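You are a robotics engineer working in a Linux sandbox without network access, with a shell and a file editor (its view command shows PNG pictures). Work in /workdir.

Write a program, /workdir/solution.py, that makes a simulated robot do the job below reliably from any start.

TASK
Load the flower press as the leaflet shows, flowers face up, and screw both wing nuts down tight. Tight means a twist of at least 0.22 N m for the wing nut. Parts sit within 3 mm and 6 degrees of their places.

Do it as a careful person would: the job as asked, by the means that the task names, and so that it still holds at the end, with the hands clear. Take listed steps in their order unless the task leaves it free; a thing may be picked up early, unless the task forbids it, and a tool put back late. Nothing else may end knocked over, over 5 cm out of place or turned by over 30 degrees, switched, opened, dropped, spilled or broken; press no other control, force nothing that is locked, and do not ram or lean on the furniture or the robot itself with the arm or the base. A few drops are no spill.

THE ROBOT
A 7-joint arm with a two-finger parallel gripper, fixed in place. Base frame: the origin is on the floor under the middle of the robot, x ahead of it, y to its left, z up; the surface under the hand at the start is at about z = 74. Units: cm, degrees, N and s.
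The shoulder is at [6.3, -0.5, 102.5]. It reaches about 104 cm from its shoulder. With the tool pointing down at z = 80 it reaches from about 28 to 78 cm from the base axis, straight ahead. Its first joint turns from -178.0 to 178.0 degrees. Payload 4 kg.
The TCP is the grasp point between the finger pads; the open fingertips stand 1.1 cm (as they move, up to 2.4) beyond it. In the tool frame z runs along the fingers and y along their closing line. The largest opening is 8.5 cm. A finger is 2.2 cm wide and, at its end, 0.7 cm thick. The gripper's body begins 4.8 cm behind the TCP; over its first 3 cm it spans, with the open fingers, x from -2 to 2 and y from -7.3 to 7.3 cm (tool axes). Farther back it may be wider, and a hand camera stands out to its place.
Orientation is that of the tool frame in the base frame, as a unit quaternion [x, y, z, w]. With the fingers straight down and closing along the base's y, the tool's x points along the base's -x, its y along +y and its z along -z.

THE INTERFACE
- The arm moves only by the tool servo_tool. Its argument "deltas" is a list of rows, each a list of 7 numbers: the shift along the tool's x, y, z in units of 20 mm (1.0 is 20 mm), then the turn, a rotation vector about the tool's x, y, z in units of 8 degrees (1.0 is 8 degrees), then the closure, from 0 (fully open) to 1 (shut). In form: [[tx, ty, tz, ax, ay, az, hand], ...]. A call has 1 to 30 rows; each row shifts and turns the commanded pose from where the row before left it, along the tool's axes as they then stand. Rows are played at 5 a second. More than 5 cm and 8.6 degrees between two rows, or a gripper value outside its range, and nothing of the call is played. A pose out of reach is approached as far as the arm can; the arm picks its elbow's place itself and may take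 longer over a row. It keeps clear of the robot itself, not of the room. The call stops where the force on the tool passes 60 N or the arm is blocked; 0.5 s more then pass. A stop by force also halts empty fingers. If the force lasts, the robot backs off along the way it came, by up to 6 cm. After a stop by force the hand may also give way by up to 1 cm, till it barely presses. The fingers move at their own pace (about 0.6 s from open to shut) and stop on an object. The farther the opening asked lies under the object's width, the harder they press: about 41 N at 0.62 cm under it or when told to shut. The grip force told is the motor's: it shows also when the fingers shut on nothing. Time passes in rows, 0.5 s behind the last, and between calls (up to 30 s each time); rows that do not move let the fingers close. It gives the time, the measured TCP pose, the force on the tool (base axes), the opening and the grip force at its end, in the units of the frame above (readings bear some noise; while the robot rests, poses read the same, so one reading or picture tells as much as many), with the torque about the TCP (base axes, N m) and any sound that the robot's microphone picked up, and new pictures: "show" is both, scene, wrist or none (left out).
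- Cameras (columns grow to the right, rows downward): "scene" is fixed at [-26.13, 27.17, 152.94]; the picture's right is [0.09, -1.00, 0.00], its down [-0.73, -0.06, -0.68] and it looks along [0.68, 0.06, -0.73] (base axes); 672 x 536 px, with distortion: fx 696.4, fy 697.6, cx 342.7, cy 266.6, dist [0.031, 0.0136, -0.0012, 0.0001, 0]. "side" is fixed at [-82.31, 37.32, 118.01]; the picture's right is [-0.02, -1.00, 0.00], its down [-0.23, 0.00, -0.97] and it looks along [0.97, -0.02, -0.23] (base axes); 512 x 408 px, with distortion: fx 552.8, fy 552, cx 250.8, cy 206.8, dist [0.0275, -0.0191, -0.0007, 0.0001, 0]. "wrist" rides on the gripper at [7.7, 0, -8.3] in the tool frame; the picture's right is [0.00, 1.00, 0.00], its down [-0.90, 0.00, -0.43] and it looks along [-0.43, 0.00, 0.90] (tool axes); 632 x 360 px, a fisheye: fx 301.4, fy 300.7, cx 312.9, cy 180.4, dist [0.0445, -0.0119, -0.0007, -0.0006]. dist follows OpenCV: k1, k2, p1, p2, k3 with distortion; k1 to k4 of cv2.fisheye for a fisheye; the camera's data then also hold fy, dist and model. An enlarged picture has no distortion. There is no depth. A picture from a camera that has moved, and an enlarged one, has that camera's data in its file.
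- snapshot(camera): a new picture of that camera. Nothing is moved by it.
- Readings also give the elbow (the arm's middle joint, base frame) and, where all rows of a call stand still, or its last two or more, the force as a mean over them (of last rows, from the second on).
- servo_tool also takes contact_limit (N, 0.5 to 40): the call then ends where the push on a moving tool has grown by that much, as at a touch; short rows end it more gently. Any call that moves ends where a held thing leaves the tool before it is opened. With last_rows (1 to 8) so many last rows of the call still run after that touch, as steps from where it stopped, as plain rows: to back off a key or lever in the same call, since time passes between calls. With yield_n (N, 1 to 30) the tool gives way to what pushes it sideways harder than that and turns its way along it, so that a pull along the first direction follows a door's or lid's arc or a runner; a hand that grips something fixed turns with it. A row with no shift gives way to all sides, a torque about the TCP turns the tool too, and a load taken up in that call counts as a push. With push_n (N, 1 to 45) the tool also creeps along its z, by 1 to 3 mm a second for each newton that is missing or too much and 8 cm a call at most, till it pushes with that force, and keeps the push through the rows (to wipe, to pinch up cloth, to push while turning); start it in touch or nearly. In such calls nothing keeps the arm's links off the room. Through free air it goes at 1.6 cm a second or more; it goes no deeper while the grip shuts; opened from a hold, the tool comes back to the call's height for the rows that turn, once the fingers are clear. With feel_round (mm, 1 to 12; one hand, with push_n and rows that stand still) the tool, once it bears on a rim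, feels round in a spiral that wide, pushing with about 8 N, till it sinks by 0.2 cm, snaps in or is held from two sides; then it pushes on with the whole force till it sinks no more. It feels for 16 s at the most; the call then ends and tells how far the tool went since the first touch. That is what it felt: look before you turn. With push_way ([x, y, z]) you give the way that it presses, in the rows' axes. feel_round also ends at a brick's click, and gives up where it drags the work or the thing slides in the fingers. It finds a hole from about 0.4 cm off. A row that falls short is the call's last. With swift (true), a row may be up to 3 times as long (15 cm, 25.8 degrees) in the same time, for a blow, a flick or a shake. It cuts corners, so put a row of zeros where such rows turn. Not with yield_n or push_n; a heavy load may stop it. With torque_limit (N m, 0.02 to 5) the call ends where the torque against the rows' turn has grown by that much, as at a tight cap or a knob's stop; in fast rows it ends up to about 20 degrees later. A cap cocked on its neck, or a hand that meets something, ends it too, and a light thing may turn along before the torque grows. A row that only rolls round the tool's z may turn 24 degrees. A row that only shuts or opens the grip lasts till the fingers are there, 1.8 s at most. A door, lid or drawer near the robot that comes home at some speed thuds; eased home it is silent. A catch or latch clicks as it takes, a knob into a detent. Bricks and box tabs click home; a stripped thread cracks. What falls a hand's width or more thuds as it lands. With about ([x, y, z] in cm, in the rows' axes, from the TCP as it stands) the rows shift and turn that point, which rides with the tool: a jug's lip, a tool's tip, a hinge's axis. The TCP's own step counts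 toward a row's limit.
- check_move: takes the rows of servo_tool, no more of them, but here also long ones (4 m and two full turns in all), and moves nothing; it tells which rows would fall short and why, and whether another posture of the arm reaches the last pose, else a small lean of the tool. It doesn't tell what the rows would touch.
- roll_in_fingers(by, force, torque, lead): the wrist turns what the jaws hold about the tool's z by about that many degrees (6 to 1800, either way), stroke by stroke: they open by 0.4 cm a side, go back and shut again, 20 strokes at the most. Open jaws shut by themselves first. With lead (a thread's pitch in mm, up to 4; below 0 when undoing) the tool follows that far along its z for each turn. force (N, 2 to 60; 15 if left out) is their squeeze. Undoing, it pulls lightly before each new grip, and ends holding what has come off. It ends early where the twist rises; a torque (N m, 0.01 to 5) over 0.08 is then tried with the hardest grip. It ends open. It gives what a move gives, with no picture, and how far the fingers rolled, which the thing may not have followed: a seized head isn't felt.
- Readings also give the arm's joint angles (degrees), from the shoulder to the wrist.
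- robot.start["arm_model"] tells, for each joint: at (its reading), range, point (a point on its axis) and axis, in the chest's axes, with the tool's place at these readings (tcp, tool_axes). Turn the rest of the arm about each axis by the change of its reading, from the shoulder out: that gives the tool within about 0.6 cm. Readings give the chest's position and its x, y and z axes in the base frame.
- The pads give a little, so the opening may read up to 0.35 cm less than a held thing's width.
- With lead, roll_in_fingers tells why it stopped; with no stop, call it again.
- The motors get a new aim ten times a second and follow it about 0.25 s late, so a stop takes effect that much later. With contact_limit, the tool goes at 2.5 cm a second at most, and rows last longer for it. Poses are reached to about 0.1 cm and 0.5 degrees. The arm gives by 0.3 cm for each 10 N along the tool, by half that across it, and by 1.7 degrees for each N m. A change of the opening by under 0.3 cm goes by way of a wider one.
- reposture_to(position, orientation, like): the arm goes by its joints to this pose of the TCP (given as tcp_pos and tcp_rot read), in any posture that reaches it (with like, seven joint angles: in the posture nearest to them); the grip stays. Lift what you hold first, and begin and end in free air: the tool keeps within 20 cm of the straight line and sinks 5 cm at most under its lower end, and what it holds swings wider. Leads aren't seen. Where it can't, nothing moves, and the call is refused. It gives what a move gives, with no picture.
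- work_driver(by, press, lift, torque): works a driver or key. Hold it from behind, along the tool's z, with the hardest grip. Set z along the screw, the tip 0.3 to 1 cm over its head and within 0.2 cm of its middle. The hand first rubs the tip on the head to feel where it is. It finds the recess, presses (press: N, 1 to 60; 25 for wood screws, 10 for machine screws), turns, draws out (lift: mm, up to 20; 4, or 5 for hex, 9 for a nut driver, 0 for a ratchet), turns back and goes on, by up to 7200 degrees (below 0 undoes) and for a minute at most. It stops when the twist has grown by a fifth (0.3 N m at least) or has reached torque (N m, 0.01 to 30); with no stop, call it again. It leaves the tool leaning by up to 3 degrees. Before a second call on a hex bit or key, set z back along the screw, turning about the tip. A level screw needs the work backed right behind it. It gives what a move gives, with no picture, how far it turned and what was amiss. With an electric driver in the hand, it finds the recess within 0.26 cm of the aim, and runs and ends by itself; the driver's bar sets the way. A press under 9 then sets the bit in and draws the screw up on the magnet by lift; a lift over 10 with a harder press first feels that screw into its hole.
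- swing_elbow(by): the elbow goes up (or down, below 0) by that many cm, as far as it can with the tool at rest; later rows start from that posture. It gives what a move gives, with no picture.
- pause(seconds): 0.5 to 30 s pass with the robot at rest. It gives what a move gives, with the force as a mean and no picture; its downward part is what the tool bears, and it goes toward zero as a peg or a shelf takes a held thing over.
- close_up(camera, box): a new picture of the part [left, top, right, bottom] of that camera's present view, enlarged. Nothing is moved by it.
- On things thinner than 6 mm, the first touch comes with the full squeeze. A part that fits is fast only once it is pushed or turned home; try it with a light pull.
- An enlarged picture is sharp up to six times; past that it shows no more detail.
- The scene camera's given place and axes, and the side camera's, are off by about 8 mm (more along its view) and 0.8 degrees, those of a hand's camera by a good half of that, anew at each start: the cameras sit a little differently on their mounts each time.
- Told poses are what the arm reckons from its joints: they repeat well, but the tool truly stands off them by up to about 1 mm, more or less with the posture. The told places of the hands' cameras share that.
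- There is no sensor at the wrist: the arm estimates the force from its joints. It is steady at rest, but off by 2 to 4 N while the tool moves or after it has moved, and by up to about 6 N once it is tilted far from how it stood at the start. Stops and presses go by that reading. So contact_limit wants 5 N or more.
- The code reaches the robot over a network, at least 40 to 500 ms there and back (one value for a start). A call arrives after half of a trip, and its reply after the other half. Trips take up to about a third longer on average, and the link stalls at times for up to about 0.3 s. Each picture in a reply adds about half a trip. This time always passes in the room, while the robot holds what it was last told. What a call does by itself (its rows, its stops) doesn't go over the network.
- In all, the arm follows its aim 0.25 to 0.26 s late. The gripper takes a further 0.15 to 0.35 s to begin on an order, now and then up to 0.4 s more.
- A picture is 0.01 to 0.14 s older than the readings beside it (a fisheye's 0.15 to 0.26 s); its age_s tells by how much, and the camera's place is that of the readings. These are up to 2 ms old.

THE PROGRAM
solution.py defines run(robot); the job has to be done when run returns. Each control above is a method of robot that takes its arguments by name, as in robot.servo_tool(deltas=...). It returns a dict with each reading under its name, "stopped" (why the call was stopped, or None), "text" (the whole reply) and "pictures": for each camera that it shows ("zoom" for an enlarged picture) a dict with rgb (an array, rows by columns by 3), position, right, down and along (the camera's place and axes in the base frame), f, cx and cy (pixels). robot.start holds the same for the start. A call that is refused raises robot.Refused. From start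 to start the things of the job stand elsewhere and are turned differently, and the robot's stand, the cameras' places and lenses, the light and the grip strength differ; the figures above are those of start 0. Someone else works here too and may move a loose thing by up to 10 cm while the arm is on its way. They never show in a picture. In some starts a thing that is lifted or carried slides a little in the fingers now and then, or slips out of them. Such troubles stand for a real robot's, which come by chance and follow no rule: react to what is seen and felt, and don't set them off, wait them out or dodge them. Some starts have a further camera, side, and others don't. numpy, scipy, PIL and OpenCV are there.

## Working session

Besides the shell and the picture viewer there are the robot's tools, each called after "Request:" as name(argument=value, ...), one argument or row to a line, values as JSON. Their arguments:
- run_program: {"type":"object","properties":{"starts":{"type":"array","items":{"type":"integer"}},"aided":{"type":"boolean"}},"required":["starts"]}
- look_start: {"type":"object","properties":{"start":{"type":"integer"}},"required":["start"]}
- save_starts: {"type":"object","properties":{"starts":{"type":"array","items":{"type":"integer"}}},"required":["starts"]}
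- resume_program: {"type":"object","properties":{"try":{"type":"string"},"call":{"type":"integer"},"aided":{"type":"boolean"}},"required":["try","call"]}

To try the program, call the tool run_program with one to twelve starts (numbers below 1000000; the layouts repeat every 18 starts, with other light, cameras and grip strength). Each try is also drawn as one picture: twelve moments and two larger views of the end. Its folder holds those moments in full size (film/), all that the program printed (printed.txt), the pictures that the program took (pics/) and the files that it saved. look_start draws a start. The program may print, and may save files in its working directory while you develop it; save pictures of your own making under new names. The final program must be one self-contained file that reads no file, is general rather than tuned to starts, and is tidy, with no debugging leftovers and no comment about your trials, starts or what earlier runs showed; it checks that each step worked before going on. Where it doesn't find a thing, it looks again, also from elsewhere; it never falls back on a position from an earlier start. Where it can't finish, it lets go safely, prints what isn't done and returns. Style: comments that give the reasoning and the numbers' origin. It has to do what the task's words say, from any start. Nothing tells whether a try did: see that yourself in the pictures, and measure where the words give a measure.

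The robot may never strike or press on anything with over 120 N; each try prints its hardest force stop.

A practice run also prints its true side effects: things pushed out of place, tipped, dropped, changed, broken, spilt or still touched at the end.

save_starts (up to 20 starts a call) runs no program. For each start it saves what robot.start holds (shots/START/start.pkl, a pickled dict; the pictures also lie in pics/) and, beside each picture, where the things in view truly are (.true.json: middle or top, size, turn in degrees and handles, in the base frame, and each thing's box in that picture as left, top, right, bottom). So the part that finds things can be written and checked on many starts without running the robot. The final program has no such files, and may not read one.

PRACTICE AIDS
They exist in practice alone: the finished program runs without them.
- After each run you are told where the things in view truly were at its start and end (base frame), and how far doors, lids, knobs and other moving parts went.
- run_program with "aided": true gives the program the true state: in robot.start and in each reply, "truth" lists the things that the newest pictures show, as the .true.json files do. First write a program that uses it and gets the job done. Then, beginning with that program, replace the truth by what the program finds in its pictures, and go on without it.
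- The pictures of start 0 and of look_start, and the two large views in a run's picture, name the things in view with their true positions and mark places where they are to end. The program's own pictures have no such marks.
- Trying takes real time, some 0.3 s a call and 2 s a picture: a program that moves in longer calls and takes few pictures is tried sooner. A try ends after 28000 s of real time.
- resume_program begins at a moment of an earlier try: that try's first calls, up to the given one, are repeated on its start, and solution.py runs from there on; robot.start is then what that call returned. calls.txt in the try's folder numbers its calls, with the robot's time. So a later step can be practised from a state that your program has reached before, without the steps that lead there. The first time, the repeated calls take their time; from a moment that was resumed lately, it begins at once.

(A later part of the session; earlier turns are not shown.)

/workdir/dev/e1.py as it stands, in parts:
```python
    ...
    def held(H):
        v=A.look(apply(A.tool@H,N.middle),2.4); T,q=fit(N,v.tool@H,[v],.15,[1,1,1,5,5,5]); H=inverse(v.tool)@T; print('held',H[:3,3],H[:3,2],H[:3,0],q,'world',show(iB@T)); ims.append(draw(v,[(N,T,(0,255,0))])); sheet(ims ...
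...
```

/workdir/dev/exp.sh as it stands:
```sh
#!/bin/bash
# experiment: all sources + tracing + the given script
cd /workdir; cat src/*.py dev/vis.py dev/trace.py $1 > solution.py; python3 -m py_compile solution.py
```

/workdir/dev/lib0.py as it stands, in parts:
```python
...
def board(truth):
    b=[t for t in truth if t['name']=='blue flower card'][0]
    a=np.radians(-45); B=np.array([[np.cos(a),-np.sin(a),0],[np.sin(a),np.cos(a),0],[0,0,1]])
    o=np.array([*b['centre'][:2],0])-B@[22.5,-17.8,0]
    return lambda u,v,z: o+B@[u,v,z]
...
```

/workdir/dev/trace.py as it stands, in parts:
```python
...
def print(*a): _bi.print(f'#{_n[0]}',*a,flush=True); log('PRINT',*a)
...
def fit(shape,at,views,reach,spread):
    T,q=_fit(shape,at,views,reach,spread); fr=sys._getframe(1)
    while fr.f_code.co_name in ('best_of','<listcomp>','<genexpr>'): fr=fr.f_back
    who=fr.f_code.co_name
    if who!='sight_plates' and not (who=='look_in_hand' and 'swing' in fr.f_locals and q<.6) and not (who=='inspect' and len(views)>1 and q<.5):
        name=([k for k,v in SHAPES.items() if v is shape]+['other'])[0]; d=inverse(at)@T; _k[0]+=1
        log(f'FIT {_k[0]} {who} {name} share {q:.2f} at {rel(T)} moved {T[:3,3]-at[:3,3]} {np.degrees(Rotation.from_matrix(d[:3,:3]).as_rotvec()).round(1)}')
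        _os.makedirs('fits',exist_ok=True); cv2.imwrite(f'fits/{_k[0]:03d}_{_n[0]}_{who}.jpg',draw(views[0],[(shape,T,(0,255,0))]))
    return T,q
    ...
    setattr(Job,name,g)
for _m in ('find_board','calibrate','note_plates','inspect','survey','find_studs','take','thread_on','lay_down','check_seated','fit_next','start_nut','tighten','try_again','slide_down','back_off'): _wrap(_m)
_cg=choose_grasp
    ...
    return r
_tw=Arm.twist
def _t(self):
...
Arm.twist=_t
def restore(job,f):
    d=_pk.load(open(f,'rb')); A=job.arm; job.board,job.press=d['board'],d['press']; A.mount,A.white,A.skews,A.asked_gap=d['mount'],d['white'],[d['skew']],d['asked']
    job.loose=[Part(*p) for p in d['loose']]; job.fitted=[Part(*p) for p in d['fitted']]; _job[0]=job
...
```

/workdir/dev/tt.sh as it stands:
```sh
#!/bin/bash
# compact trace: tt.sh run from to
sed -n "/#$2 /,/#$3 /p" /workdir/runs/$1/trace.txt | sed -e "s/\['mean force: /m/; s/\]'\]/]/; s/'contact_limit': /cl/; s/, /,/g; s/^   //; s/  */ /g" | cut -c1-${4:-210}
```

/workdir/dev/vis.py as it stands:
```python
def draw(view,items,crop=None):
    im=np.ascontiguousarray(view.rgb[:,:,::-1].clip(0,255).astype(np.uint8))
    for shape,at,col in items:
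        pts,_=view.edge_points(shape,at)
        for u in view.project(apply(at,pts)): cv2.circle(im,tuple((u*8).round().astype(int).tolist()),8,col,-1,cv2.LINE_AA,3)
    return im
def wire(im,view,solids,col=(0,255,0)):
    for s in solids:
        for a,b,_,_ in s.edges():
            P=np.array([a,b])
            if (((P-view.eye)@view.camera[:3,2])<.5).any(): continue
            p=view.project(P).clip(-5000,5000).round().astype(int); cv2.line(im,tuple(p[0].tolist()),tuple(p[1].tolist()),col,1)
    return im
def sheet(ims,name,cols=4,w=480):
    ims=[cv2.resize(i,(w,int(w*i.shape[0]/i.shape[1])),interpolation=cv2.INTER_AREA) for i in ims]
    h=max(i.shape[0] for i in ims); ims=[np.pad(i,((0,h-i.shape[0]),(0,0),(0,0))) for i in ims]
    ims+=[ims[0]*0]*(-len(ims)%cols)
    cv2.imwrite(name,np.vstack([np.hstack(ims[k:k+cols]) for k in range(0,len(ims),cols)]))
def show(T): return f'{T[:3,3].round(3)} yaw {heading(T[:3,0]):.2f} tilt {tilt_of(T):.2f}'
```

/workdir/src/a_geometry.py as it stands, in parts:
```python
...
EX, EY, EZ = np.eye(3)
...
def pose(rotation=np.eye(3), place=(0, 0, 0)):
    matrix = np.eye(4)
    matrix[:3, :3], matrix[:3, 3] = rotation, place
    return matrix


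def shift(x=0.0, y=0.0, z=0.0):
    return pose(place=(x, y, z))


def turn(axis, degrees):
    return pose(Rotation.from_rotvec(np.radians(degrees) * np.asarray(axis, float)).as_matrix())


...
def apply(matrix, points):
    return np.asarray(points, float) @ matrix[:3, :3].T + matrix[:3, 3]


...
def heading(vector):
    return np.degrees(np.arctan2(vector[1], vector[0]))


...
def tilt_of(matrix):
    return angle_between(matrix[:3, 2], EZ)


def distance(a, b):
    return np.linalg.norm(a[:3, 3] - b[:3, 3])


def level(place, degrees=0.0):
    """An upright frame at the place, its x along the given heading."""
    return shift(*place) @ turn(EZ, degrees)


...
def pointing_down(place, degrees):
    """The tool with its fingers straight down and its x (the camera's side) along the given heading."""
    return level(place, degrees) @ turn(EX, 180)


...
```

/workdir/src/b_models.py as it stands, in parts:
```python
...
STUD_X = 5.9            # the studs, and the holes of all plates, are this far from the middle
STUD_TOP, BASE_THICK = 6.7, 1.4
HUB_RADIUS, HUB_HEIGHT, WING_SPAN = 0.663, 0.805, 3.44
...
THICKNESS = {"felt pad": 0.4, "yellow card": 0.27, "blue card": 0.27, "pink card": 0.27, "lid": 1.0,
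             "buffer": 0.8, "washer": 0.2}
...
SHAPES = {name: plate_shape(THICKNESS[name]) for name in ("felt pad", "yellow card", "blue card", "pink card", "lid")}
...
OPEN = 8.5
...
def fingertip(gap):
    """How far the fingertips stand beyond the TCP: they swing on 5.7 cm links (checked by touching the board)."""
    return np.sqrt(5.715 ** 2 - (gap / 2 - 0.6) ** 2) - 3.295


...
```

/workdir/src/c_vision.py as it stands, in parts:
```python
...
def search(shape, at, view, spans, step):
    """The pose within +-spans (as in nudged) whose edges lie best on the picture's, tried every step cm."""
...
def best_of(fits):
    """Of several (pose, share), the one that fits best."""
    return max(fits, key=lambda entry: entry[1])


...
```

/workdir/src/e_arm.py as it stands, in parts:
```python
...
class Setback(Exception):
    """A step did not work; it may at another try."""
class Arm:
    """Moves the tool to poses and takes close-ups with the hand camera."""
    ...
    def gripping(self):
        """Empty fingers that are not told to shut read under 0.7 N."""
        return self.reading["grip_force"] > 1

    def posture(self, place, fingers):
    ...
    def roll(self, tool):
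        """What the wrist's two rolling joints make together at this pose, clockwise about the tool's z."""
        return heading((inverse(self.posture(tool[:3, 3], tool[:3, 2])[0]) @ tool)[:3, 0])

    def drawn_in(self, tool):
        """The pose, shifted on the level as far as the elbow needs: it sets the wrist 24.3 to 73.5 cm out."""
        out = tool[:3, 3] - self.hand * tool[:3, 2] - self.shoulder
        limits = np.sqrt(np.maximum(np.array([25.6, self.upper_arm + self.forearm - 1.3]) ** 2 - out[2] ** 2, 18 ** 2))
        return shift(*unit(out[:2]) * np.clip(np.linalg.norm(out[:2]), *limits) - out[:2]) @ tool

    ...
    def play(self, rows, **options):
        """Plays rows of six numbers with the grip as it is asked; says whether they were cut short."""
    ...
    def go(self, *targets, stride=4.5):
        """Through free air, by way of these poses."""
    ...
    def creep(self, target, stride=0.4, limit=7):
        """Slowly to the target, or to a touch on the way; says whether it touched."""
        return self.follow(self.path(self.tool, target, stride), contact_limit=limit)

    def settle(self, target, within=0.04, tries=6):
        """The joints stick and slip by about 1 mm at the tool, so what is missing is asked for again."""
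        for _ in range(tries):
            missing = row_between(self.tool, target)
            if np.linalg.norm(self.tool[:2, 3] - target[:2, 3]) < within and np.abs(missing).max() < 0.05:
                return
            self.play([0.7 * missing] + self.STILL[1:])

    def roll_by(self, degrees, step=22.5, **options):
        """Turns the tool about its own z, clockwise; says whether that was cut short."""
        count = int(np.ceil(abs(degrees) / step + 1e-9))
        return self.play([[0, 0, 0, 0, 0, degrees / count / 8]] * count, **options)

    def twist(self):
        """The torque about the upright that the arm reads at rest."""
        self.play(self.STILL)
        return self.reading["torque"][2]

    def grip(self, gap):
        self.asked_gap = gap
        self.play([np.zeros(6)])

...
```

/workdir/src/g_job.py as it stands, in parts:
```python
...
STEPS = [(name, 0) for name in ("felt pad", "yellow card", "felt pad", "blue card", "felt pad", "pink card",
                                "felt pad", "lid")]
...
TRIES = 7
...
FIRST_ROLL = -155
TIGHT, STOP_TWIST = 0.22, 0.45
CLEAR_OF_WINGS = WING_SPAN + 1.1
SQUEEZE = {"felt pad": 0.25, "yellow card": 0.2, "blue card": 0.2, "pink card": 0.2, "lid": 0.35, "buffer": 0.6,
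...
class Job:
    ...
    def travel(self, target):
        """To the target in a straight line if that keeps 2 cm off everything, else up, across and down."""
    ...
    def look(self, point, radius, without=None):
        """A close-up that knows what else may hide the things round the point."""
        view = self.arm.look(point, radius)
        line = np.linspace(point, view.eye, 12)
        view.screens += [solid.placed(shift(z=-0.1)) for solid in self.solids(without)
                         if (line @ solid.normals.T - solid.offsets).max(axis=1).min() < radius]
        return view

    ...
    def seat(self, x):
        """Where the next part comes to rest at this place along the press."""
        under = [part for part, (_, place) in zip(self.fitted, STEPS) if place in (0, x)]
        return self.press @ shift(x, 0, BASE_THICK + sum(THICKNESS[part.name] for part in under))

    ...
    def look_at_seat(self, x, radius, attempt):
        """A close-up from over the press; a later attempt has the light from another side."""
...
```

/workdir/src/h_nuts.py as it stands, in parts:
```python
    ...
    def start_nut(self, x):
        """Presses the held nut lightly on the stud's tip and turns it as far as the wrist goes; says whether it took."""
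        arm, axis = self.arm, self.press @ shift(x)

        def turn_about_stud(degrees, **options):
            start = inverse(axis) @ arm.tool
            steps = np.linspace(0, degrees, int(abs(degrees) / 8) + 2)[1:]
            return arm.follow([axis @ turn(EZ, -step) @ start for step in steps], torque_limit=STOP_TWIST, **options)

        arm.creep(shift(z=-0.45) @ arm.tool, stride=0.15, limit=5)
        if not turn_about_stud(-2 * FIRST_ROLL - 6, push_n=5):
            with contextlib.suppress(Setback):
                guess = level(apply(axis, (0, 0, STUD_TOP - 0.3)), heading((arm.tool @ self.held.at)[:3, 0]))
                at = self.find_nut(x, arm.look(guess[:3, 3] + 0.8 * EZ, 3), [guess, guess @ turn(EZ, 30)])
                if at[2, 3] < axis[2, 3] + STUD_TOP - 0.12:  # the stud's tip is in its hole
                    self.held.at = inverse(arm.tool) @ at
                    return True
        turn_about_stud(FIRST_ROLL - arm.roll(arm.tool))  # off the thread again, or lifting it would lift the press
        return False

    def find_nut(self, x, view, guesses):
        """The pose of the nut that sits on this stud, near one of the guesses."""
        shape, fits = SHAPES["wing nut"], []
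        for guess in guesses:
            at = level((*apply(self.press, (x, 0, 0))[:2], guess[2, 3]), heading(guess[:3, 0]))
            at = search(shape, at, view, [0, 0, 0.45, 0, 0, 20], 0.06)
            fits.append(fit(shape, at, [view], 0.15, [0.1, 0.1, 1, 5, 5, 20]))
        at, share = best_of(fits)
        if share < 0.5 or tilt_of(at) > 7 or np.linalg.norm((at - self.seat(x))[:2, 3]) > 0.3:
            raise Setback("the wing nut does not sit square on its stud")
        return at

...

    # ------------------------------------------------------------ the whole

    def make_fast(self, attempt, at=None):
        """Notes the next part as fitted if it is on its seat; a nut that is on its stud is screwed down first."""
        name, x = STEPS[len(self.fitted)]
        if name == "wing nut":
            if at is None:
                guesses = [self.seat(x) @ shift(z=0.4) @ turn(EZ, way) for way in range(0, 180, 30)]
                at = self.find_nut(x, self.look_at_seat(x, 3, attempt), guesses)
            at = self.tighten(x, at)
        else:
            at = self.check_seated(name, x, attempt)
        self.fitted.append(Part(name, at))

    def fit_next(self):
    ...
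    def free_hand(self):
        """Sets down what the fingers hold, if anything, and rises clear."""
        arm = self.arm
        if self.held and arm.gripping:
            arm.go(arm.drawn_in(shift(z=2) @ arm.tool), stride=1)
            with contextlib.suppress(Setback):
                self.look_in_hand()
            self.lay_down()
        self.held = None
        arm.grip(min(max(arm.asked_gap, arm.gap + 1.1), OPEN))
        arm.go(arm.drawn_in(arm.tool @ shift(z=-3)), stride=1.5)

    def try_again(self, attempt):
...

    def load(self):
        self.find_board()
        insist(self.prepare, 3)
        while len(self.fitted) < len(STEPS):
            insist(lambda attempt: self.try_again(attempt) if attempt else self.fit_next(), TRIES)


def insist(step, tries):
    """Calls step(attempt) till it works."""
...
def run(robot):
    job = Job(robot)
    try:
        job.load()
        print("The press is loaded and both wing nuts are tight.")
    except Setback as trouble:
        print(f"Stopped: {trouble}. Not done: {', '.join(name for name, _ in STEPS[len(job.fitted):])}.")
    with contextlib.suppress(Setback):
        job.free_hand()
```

Request:
resume_program(
  try="010_start4",
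  call=333,
)

```text
start 4: the program ran to its end; ended at 993 s after 303 calls; force stops 0; side effects: none; picture: runs/014_start4/film.png
truly, at the start (base frame, cm): felt pad middle [17.8, 39.0, 76.2], turned -45.0 degrees; yellow flower card middle [55.3, 12.9, 76.1], turned -45.0 degrees; felt pad middle [23.5, 44.7, 76.2], turned -45.0 degrees; blue flower card middle [49.6, 7.2, 76.1], turned -45.0 degrees; felt pad middle [29.1, 50.3, 76.2], turned -45.0 degrees; pink flower card middle [61.0, 18.5, 76.1], turned -45.0 degrees; felt pad middle [34.8, 56.0, 76.2], turned -45.0 degrees; press lid middle [66.6, 24.2, 76.5], turned -45.0 degrees; rubber buffer middle [57.4, 36.6, 75.6], turned -126.0 degrees; washer middle [37.6, 31.0, 76.2], turned 135.0 degrees; rubber buffer middle [52.5, 37.5, 75.6], turned 160.0 degrees; washer middle [41.6, 27.0, 76.2], turned 135.0 degrees; wing nut middle [34.9, 40.6, 76.1], turned -51.0 degrees; wing nut middle [25.6, 27.2, 76.1], turned 89.0 degrees
truly, at the end (base frame, cm): felt pad middle [46.3, 35.7, 78.9], turned -46.0 degrees; yellow flower card middle [46.3, 35.7, 77.1], turned -46.0 degrees; felt pad middle [46.2, 35.7, 78.2], turned -46.0 degrees; blue flower card middle [46.2, 35.7, 77.8], turned -46.0 degrees; felt pad middle [46.3, 35.7, 76.8], turned -46.0 degrees; pink flower card middle [46.3, 35.7, 78.5], turned -46.0 degrees; felt pad middle [46.3, 35.8, 77.5], turned -46.0 degrees; press lid middle [46.3, 35.7, 79.6], turned -45.0 degrees; rubber buffer middle [50.4, 31.6, 80.5], turned -118.0 degrees; washer middle [42.1, 39.9, 81.0], turned 129.0 degrees; rubber buffer middle [42.1, 39.9, 80.5], turned 157.0 degrees; washer middle [50.4, 31.6, 81.0], turned 129.0 degrees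; wing nut middle [42.2, 40.0, 82.0], turned 76.0 degrees; wing nut middle [50.4, 31.5, 82.0], turned 85.0 degrees; press base middle [46.3, 35.7, 78.5], turned -46.0 degrees; press board middle [49.8, 39.2, 75.1], turned -45.0 degrees
#303 end cpu 7
```

```bash
cd /workdir && cat > dev/nuts.py <<'E'
import re,sys
t=open(f'/workdir/runs/{sys.argv[1]}/trace.txt').read().split('\n'); out=''; tw=[]
for l in t:
    if l.startswith('>> start_nut') or l.startswith('>> tighten'): out+='\n'+l[:20]+' '
    m=re.match(r'FIT \d+ find_nut wing nut share (\S+) at \[\s*(\S+)\s+(\S+)\s+(\S+)\s*\] yaw (\S+) tilt (\S+)',l)
    if m: last=m
    if 'roll_by' in l and 'torque_limit' in l: out+=f"[z{float(last[4]):.2f} q{last[1]} T{re.search(r'T.[^,]+,[^,]+, ([^]]+)',l)[1]}{' STOP' if 'stopped' in l else ''}"
    if l.startswith('TWIST'):
        tw.append(float(l.split()[1]))
        if len(tw)==2: out+=f' d{tw[0]-tw[1]:.2f}] '; tw=[]
print(out)
E
python3 dev/nuts.py 014_start4; grep -c settle runs/014_start4/trace.txt; dev/tt.sh 014_start4 130 150 190 | grep -v FIT
```

```text
>> start_nut -5.9 cp 
>> tighten -5.9 cpu  [z6.43 q0.54 T0.08 d-0.06] [z6.35 q0.47 T-0.01 d-0.07] [z6.34 q0.45 T0.03 d-0.14] [z6.29 q0.90 T-0.01 d0.02] [z6.25 q0.95 T0.01 d0.00] [z6.18 q0.92 T0.07 d0.03] [z6.15 q0.93 T0.0 d-0.01] [z6.09 q0.89 T-0.04 d-0.10] [z6.06 q0.88 T0.0 d0.01] [z6.00 q0.85 T-0.08 d-0.03] [z5.96 q0.85 T0.16 d-0.02] [z5.87 q0.88 T0.04 STOP d0.04] [z5.85 q0.92 T-0.03 STOP d-0.04] [z5.85 q0.88 T0.05 STOP d-0.06] [z5.84 q0.87 T0.02 STOP d-0.13] [z5.86 q0.43 T0.09 STOP d0.12] [z5.85 q0.90 T0.27 STOP d0.30] 
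>> start_nut 5.9 cpu 
>> tighten 5.9 cpu 6 [z6.43 q0.92 T-0.1 d-0.17] [z6.36 q0.55 T-0.08 d-0.10] [z6.34 q0.92 T0.11 d-0.08] [z6.31 q0.93 T0.13 d0.10] [z6.24 q0.88 T0.04 d0.02] [z6.22 q0.90 T-0.05 d-0.05] [z6.17 q0.88 T0.05 d0.01] [z6.11 q0.85 T0.03 d-0.05] [z6.06 q0.86 T-0.01 d-0.03] [z6.02 q0.88 T-0.03 d0.03] [z5.95 q0.86 T0.29 d0.11] [z5.88 q0.88 T-0.02 STOP d-0.01] [z5.79 q0.93 T-0.06 STOP d-0.05] [z5.83 q0.92 T0.18 STOP d0.16] [z5.85 q0.89 T0.26 STOP d0.28] 
43
#130 t733.9 twist n=3 p[42.3,39.87,83.71] F[-1.0,-0.7,-0.7] T[0.03,-0.03,0.07] gap 4.56 0.1 j[5,84,-5,54,33] m[-0.89,-0.46,-0.63]
TWIST 0.07 4.56
#131 look r=3
#132 t735.0 roll_by n=1 p[42.27,39.83,83.66] F[-0.7,-0.2,-0.7] T[-0.04,-0.01,-0.06] gap 4.56 0.1 j[-9,84,7,54,44] 
#133 t736.2 settle n=3 p[42.3,39.9,83.83] F[0.1,0.7,-1.4] T[-0.16,0.09,0.03] gap 4.56 0.1 j[-9,83,7,54,43] m[-0.13,0.56,-1.31]
#134 t737.4 settle n=3 p[42.3,39.89,83.82] F[0.0,0.8,-1.2] T[-0.17,0.07,0.02] gap 4.56 0.1 j[-9,83,7,54,43] m[-0.04,0.83,-1.32]
#135 t739.3 grip n=1 p[42.28,39.88,83.75] F[0.6,1.4,-0.9] T[-0.19,0.05,0.06] gap 1.33 20.4 j[-8,83,7,54,43] m[0.4,1.14,-1.03]
#136 t740.5 roll_by n=7 {'torque_limit': 0.45} p[42.24,39.77,83.74] F[-1.9,0.9,0.3] T[-0.21,-0.12,0.02] gap 1.25 20.8 j[14,84,-12,55,28] stopped in row 3: the torque grew by the amount asked
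#137 t741.7 twist n=3 p[42.28,39.84,83.75] F[-3.8,1.9,-0.3] T[-0.36,-0.13,-0.03] gap 1.25 21.0 j[14,84,-12,55,27] m[-3.05,1.62,-0.31]
TWIST -0.03 1.25
#138 t743.3 grip n=1 p[42.3,39.84,83.76] F[-1.5,1.2,-0.9] T[-0.24,-0.2,0.07] gap 4.56 0.0 j[14,84,-12,55,27] m[-2.62,1.58,-0.8]
#139 t744.5 twist n=3 p[42.29,39.84,83.75] F[-1.3,1.2,-0.8] T[-0.22,-0.2,0.1] gap 4.56 0.1 j[14,84,-12,55,27] m[-1.3,1.25,-0.71]
TWIST 0.1 4.56
#140 look r=3
#141 t745.8 roll_by n=1 p[42.36,39.79,83.79] F[-0.3,0.6,-0.2] T[-0.21,-0.03,0.12] gap 4.56 0.2 j[0,83,0,54,37] 
#142 t747.0 settle n=3 p[42.24,39.89,83.74] F[-0.2,0.3,0.1] T[-0.11,-0.05,-0.05] gap 4.56 0.0 j[0,84,0,54,36] m[0.08,0.39,0.1]
#143 t748.4 grip n=1 p[42.26,39.88,83.73] F[0.1,0.4,0.1] T[-0.09,-0.04,-0.07] gap 1.33 20.9 j[0,84,0,54,36] m[-0.17,0.32,0.26]
#144 t749.6 roll_by n=6 {'torque_limit': 0.45} p[42.24,39.84,83.7] F[0.6,2.1,-1.0] T[-0.28,0.0,0.09] gap 1.25 20.7 j[12,84,-10,54,17] stopped in row 3: the torque grew by the amount asked; t
#145 t750.9 twist n=3 p[42.27,39.85,83.71] F[0.2,2.2,-1.0] T[-0.27,-0.05,0.12] gap 1.25 21.4 j[12,84,-10,54,16] m[0.21,2.09,-0.91]
TWIST 0.12 1.25
#146 t752.0 grip n=1 p[42.27,39.85,83.71] F[0.3,0.6,-0.8] T[-0.14,0.08,-0.01] gap 4.56 0.1 j[12,84,-10,54,16] m[0.2,1.15,-1.19]
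#147 t753.2 twist n=3 p[42.26,39.85,83.71] F[0.0,0.6,-0.8] T[-0.14,0.02,0.0] gap 4.56 0.1 j[12,84,-10,54,16] m[0.04,0.52,-0.8]
TWIST 0.0 4.56
#148 look r=3
#149 t754.5 roll_by n=2 p[42.29,39.76,83.78] F[-0.4,0.5,0.4] T[-0.17,0.06,0.02] gap 4.56 0.3 j[5,84,-5,54,35] 
#150 t755.7 settle n=3 p[42.25,39.9,83.75] F[-0.1,1.0,-0.7] T[-0.23,0.03,-0.09] gap 4.56 0.1 j[5,84,-5,54,35] m[0.03,0.95,-0.7]
```

View /workdir/runs/014_start4/film.png

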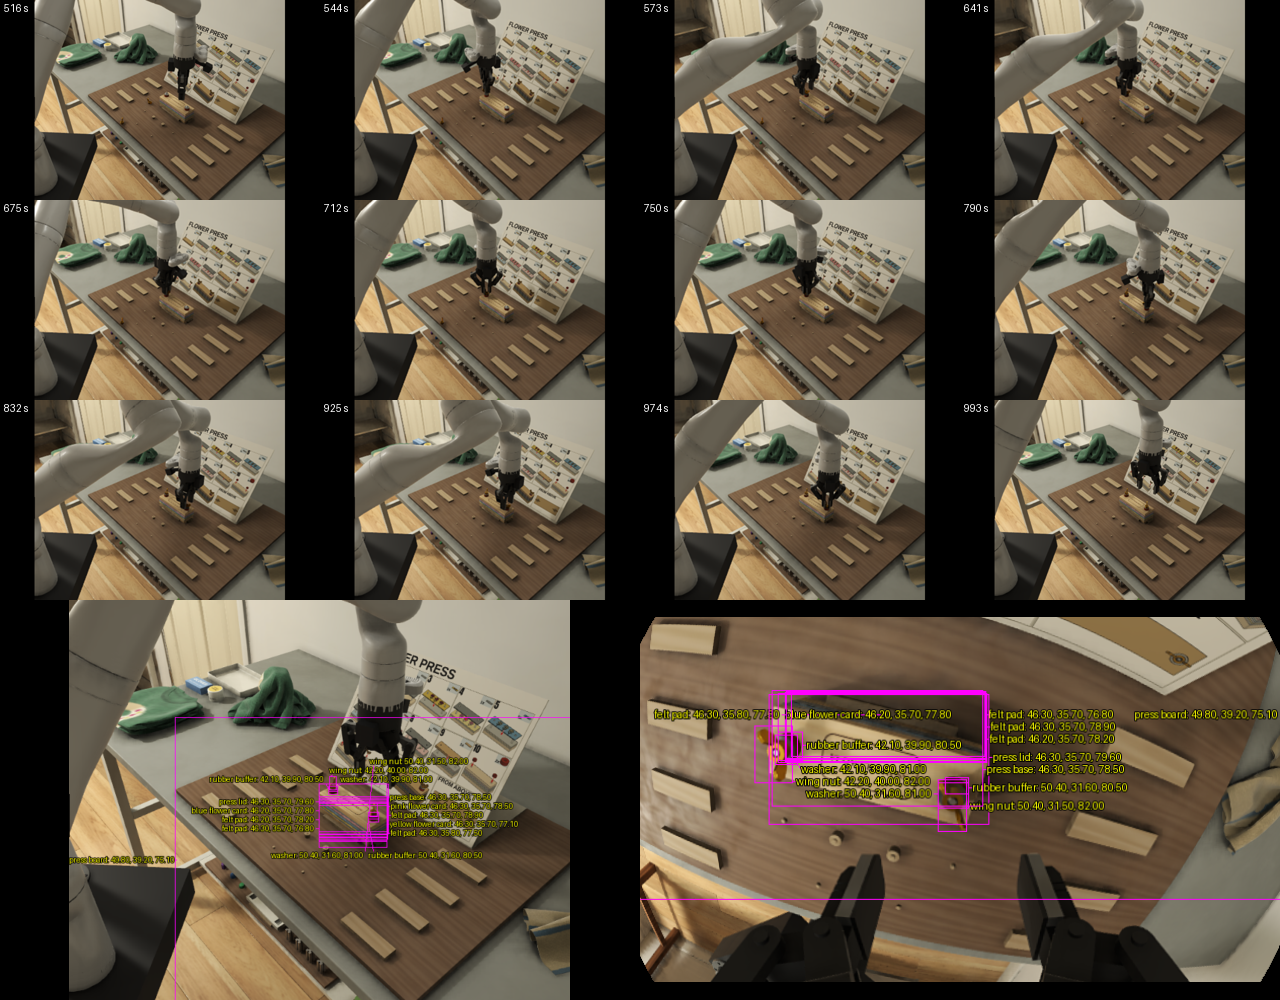

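```bash
cd /workdir && grep 'find_nut\|STOP\|torque grew' runs/014_start4/trace.txt | sed 's/.*stopped in/   STOP/' | awk '/STOP/ || $7>0.8' | cut -c1-110 | sed -n '9,21p;31,42p'; grep -m1 'torque grew' runs/014_start4/trace.txt | sed 's/.*stopped in//'
```

```text
FIT 15 find_nut wing nut share 0.92 at [-5.984 -0.01   6.182] yaw -155.39 tilt 0.37 moved [-0.031 -0.009 -0.00
FIT 16 find_nut wing nut share 0.93 at [-6.017  0.005  6.149] yaw 19.37 tilt 0.30 moved [-0.043  0.026 -0.043]
FIT 17 find_nut wing nut share 0.93 at [-6.019  0.005  6.147] yaw 19.36 tilt 0.32 moved [-0.045  0.027 -0.045]
FIT 18 find_nut wing nut share 0.89 at [-6.053 -0.022  6.09 ] yaw -155.50 tilt 0.51 moved [-0.088  0.032 -0.05
FIT 19 find_nut wing nut share 0.89 at [-6.052 -0.022  6.092] yaw -155.51 tilt 0.51 moved [-0.087  0.031 -0.05
FIT 20 find_nut wing nut share 0.88 at [-5.984 -0.035  6.055] yaw 24.76 tilt 0.32 moved [-0.048 -0.026  0.004]
FIT 21 find_nut wing nut share 0.88 at [-5.984 -0.034  6.056] yaw 24.77 tilt 0.35 moved [-0.048 -0.025  0.005]
FIT 22 find_nut wing nut share 0.86 at [-6.001 -0.016  5.995] yaw -155.72 tilt 0.40 moved [-0.047 -0.001 -0.02
FIT 23 find_nut wing nut share 0.85 at [-6.    -0.016  5.996] yaw -155.72 tilt 0.41 moved [-0.046 -0.001 -0.01
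FIT 24 find_nut wing nut share 0.85 at [-6.017 -0.041  5.96 ] yaw 23.96 tilt 0.40 moved [-0.076 -0.007 -0.035]
FIT 25 find_nut wing nut share 0.85 at [-6.015 -0.041  5.962] yaw 23.96 tilt 0.41 moved [-0.075 -0.008 -0.033]
FIT 26 find_nut wing nut share 0.89 at [-6.003  0.002  5.874] yaw -154.00 tilt 0.78 moved [-0.035  0.014  0.01
FIT 27 find_nut wing nut share 0.88 at [-6.003  0.002  5.873] yaw -153.99 tilt 0.80 moved [-0.036  0.014  0.01
   STOP row 3: the torque grew by the amount asked; the commanded pose is now the measured one 
FIT 34 find_nut wing nut share 0.87 at [-5.873  0.03   5.851] yaw 129.21 tilt 0.65 moved [ 0.075 -0.059  0.016
   STOP row 3: the torque grew by the amount asked; the commanded pose is now the measured one 
FIT 37 find_nut wing nut share 0.90 at [-5.925  0.017  5.849] yaw 123.87 tilt 0.60 moved [ 0.03  -0.031  0.019
   STOP row 3: the torque grew by the amount asked; the commanded pose is now the measured one 
FIT 39 find_nut wing nut share 0.87 at [-5.928  0.034  5.866] yaw 120.90 tilt 0.63 moved [ 0.04  -0.017  0.047
FIT 43 find_nut wing nut share 0.93 at [ 5.827 -0.041  6.433] yaw -46.47 tilt 0.60 moved [ 0.044  0.001 -0.007
FIT 44 find_nut wing nut share 0.92 at [ 5.827 -0.041  6.434] yaw -46.46 tilt 0.60 moved [ 0.044  0.    -0.006
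FIT 45 find_nut wing nut share 0.89 at [ 5.827 -0.117  6.365] yaw 173.76 tilt 0.42 moved [-0.01  -0.053  0.091
FIT 47 find_nut wing nut share 0.92 at [ 5.799 -0.087  6.34 ] yaw 11.29 tilt 0.42 moved [-0.008 -0.012 -0.015]
FIT 48 find_nut wing nut share 0.92 at [ 5.799 -0.087  6.339] yaw 11.28 tilt 0.41 moved [-0.009 -0.012  0.044]
FIT 49 find_nut wing nut share 0.94 at [ 5.766 -0.101  6.306] yaw -168.69 tilt 0.48 moved [-0.041  0.002  0.00
 row 4: the torque grew by the amount asked; the commanded pose is now the measured one 
```

```bash
cd /workdir && python3 - <<'E'
import re
best=None
for l in open('runs/014_start4/trace.txt'):
    m=re.match(r'FIT \d+ find_nut wing nut share (\S+) at \[\s*(\S+)\s+(\S+)\s+(\S+)\s*\] yaw (\S+) tilt (\S+)',l)
    if m and (best is None or float(m[1])>best[0]): best=(float(m[1]),float(m[4]),float(m[5]))
    if ('torque_limit' in l or 'end cpu' in l or '>> take' in l):
        if best and best[1]<6.0: print(best, re.sub(r'p\[.*?\] ','',l.strip())[:150])
        best=None
E
```

```text
(0.86, 5.995, -155.72) #94 t685.8 roll_by n=9 {'torque_limit': 0.45} F[-0.3, 2.3, -1.6] T[-0.41, -0.08, -0.08] gap 1.25 20.4 j[61, 85, -50, 70, -53]
(0.85, 5.96, 23.96) #103 t700.5 roll_by n=9 {'torque_limit': 0.45} F[-0.4, -0.1, -0.6] T[-0.15, 0.08, 0.16] gap 1.22 21.2 j[61, 85, -50, 70, -53]
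(0.89, 5.874, -154.0) #111 t712.0 roll_by n=10 {'torque_limit': 0.45} F[-1.0, 1.6, 0.6] T[-0.4, -0.07, 0.04] gap 1.25 20.6 j[-5, 84, 4, 53, 45] stopped in row 4: the torque
(0.92, 5.853, 163.6) #120 t722.6 roll_by n=8 {'torque_limit': 0.45} F[-2.0, 0.4, -0.4] T[-0.21, -0.06, -0.03] gap 1.25 20.8 j[-2, 84, 1, 54, 40] stopped in row 3: the torq
(0.88, 5.85, 150.83) #127 t730.1 roll_by n=7 {'torque_limit': 0.45} F[-1.0, -0.6, -0.4] T[0.01, 0.02, 0.05] gap 1.25 20.8 j[5, 84, -5, 54, 33] stopped in row 3: the torque
(0.88, 5.835, 141.56) #136 t740.5 roll_by n=7 {'torque_limit': 0.45} F[-1.9, 0.9, 0.3] T[-0.21, -0.12, 0.02] gap 1.25 20.8 j[14, 84, -12, 55, 28] stopped in row 3: the torq
(0.87, 5.851, 129.21) #144 t749.6 roll_by n=6 {'torque_limit': 0.45} F[0.6, 2.1, -1.0] T[-0.28, 0.0, 0.09] gap 1.25 20.7 j[12, 84, -10, 54, 17] stopped in row 3: the torque
(0.9, 5.849, 123.87) #153 t759.6 roll_by n=6 {'torque_limit': 0.45} F[-0.3, 1.9, -0.7] T[-0.22, -0.07, 0.27] gap 1.25 20.7 j[14, 84, -12, 54, 14] stopped in row 3: the tor
(0.87, 5.866, 120.9) >> take cpu 4
(0.86, 5.949, 11.08) #260 t942.0 roll_by n=9 {'torque_limit': 0.45} F[0.9, -2.0, -1.2] T[-0.19, 0.04, 0.29] gap 1.25 21.1 j[57, 83, -47, 68, -56]
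(0.88, 5.88, -166.43) #269 t954.7 roll_by n=10 {'torque_limit': 0.45} F[1.4, 1.2, -0.7] T[-0.13, -0.01, -0.02] gap 1.25 20.7 j[-18, 82, 15, 56, 51] stopped in row 4: the to
(0.93, 5.796, 159.37) #279 t965.9 roll_by n=8 {'torque_limit': 0.45} F[-0.5, -1.1, 0.5] T[-0.02, -0.26, -0.06] gap 1.29 20.5 j[-5, 82, 3, 54, 42] stopped in row 3: the torq
(0.92, 5.825, 140.77) #288 t975.6 roll_by n=7 {'torque_limit': 0.45} F[0.5, 1.2, -0.2] T[-0.27, 0.05, 0.18] gap 1.25 20.8 j[4, 82, -4, 54, 35] stopped in row 3: the torque 
(0.89, 5.849, 134.22) #296 t984.8 roll_by n=7 {'torque_limit': 0.45} F[-1.2, 0.6, -1.2] T[-0.05, -0.37, 0.26] gap 1.25 20.9 j[7, 83, -6, 54, 32] stopped in row 3: the torqu
(0.87, 5.853, 130.28) PRINT end cpu 7
```

```bash
cd /workdir
python3 - <<'E'
def sub(f,a,b,n=1):
    s=open(f).read(); assert s.count(a)>=1,(f,a); open(f,'w').write(s.replace(a,b,n))
f='src/h_nuts.py'
s=open(f).read()
a=s.index('    def find_nut('); b=s.index('    # ------------------------------------------------------------ the whole')
s=s[:a]+'''    def find_nut(self, x, z, view=None):
        """The pose of the nut that sits on this stud at about this height."""
        shape, place = SHAPES["wing nut"], np.append(self.seat(x)[:2, 3], z)
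        view = view or self.arm.look(place + 0.8 * EZ, 3)
        at, share = best_of(fit(shape, search(shape, level(place, way), view, [0, 0, 0.45, 0, 0, 16], 0.06), [view],
                                0.15, [0.1, 0.1, 1, 5, 5, 20]) for way in range(0, 180, 30))
        if share < 0.55 or tilt_of(at) > 7 or np.linalg.norm(at[:2, 3] - place[:2]) > 0.3:
            raise Setback("the wing nut does not sit square on its stud")
        return at

    def stroke(self, x, at, end, step, **options):
        """Turns the nut by about half a turn, till the wrist's roll is at end; returns its pose and if it bound.

        The fingers take it by the hub, with the wings between them: where the hub slips, the pads' edges
        drive the wings.
        """
        arm = self.arm
        tool = pointing_down((*self.seat(x)[:2, 3], at[2, 3] + 0.3 + fingertip(2 * HUB_RADIUS)), heading(at[:3, 0]))
        if not 60 <= (end - arm.roll(tool)) * np.sign(end) < 240:
            tool = tool @ turn(EZ, 180)
        if distance(arm.tool, tool) > 1:
            self.travel(shift(z=2.5) @ tool)
            arm.creep(tool)
        else:
            arm.roll_by(arm.roll(tool) - arm.roll(arm.tool))
        arm.settle(tool, within=0.07)
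        arm.grip(0)
        if abs(arm.gap - 2 * HUB_RADIUS) > 0.6:
            raise Setback("the fingers did not close on the wing nut's hub")
        bound = arm.roll_by(end - arm.roll(arm.tool), step, **options)
        arm.grip(CLEAR_OF_WINGS)
        return self.find_nut(x, at[2, 3]), bound

    def tighten(self, x, at, stops=2):
        """Screws the nut down till the torque has stopped so many strokes in a row; returns its pose."""
        arm, in_a_row = self.arm, 0
        tip, washer = self.press[2, 3] + STUD_TOP, self.press[2, 3] + STACK_TOP
        arm.grip(CLEAR_OF_WINGS)
        for _ in range(26):  # the 0.9 cm of 1 mm thread take 18 half turns
            # While the nut is high it may not have taken yet, so it is pressed on. Near the washer the rows
            # are short, as a stop takes effect 0.25 s late.
            press = {"push_n": 5} if at[2, 3] > tip - 0.22 else {}
            step = 22.5 if at[2, 3] > washer + 0.25 else 10
            at, bound = self.stroke(x, at, 90, step, torque_limit=STOP_TWIST, **press)
            in_a_row = in_a_row + 1 if bound else 0
            if in_a_row == stops and at[2, 3] < washer + 0.3:
                arm.go(shift(z=4) @ arm.tool)
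                return at
            if in_a_row == 3:  # it binds before it is down, so it is undone, to be started anew
                for _ in range(int((tip - at[2, 3]) / 0.05)):
                    at = self.stroke(x, at, -90, 22.5)[0]
                in_a_row = 0
        raise Setback("the wing nut does not get tight")

'''+s[b:]
open(f,'w').write(s)
sub(f,'''                guess = level(apply(axis, (0, 0, STUD_TOP - 0.3)), heading((arm.tool @ self.held.at)[:3, 0]))
                at = self.find_nut(x, arm.look(guess[:3, 3] + 0.8 * EZ, 3), [guess, guess @ turn(EZ, 30)])
''','''                at = self.find_nut(x, axis[2, 3] + STUD_TOP - 0.3)
''')
sub(f,'''                guesses = [self.seat(x) @ shift(z=0.4) @ turn(EZ, way) for way in range(0, 180, 30)]
                at = self.find_nut(x, self.look_at_seat(x, 3, attempt), guesses)
''','''                at = self.find_nut(x, self.seat(x)[2, 3] + 0.4, self.look_at_seat(x, 3, attempt))
''')
sub(f,'''        arm.grip(min(max(arm.asked_gap, arm.gap + 1.1), OPEN))
        arm.go(arm.drawn_in(arm.tool @ shift(z=-3)), stride=1.5)
''','''        if arm.reading["grip_force"] > 1:
            arm.grip(min(arm.gap + 1.1, OPEN))
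        if self.board is not None and arm.tool[2, 3] < self.board[2, 3] + CLEAR_HEIGHT - 1:
            back = arm.drawn_in(arm.tool @ shift(z=-2.5))
            arm.go(back, arm.drawn_in(shift(z=max(0, self.board[2, 3] + CLEAR_HEIGHT - back[2, 3])) @ back), stride=2)
''')
sub(f,'''    def load(self):''','''    def check_first_nut(self, attempt):
        """Drawing down one end of the lid may slacken the nut at the other."""
        self.free_hand()
        at = self.find_nut(-STUD_X, self.fitted[-2].at[2, 3], self.look_at_seat(-STUD_X, 3, attempt))
        self.tighten(-STUD_X, at, stops=1)

    def load(self):''')
sub(f,'''self.fit_next(), TRIES)
''','''self.fit_next(), TRIES)
        insist(self.check_first_nut, 3)
''')
sub(f,'''        print(f"Stopped: {trouble}. Not done: {', '.join(name for name, _ in STEPS[len(job.fitted):])}.")''',
'''        left = ", ".join(name for name, _ in STEPS[len(job.fitted):]) or "the last check of the first wing nut"
        print(f"Stopped: {trouble}. Not done: {left}.")''')
f='src/g_job.py'
sub(f,'TIGHT, STOP_TWIST = 0.22, 0.45\n','STOP_TWIST = 0.4\nCLEAR_HEIGHT = 15\nSTACK_TOP = BASE_THICK + sum(THICKNESS.get(name, 0) for name, x in STEPS if x >= 0)\n')
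f='src/e_arm.py'
sub(f,'''        """Empty fingers that are not told to shut read under 0.7 N."""
        return self.reading["grip_force"] > 1
''','''        """Empty fingers read under 0.7 N, unless they have shut on each other."""
        return self.reading["grip_force"] > 1 and self.gap > 0.12
''')
sub(f,'''    def twist(self):
        """The torque about the upright that the arm reads at rest."""
        self.play(self.STILL)
        return self.reading["torque"][2]

''','')
f='dev/trace.py'
s=open(f).read(); a=s.index('_tw=Arm.twist'); b=s.index('def restore('); s=s[:a]+s[b:]
s=s.replace(",'back_off')",",'check_first_nut','free_hand')").replace("and not (who=='inspect'","and not (who=='find_nut' and q<.55) and not (who=='inspect'")
open(f,'w').write(s)
open('dev/nuts.py','w').write('''import re,sys
for run in sys.argv[1:]:
  out=''; best=None; pend=''
  for l in open(f'/workdir/runs/{run}/trace.txt'):
    m=re.match(r'FIT \\d+ find_nut wing nut share (\\S+) at \\[\\s*(\\S+)\\s+(\\S+)\\s+(\\S+)\\s*\\] yaw (\\S+) tilt (\\S+)',l)
    if m:
        if best is None or float(m[1])>best[0]: best=(float(m[1]),float(m[4]),float(m[5]))
        continue
    if best: out+=f"{pend}{best[1]:.2f}"+(f"/{(-101-best[2])%180*.0065:.2f}Nm" if pend or best[1]<5.97 else '')+(f"(q{best[0]})" if best[0]<.75 else '')+' '; best=None; pend=''
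    if l.startswith(('>> start_nut','>> check_first')): out+='\\n  '+l[3:18].strip()+': '
    if 'torque grew' in l: pend='STOP'
  print(run,out)
''')
E
python3 dev/nuts.py 014_start4; dev/exp.sh
```

```text
014_start4 
  start_nut -5.9: 6.42 6.35 6.34 6.29 6.25 6.18 6.15 6.09 6.05 6.00 5.96/0.36Nm 5.87/0.34Nm STOP5.85/0.62Nm STOP5.85/0.70Nm STOP5.83/0.76Nm STOP5.85/0.84Nm STOP5.85/0.88Nm STOP5.87/0.90Nm 
  start_nut 5.9 c: 6.43 6.37 6.34 6.31 6.24 6.22 6.17 6.11 6.05 6.02 5.95/0.44Nm 5.88/0.43Nm STOP5.80/0.65Nm STOP5.83/0.77Nm STOP5.85/0.81Nm STOP5.85/0.84Nm 
```

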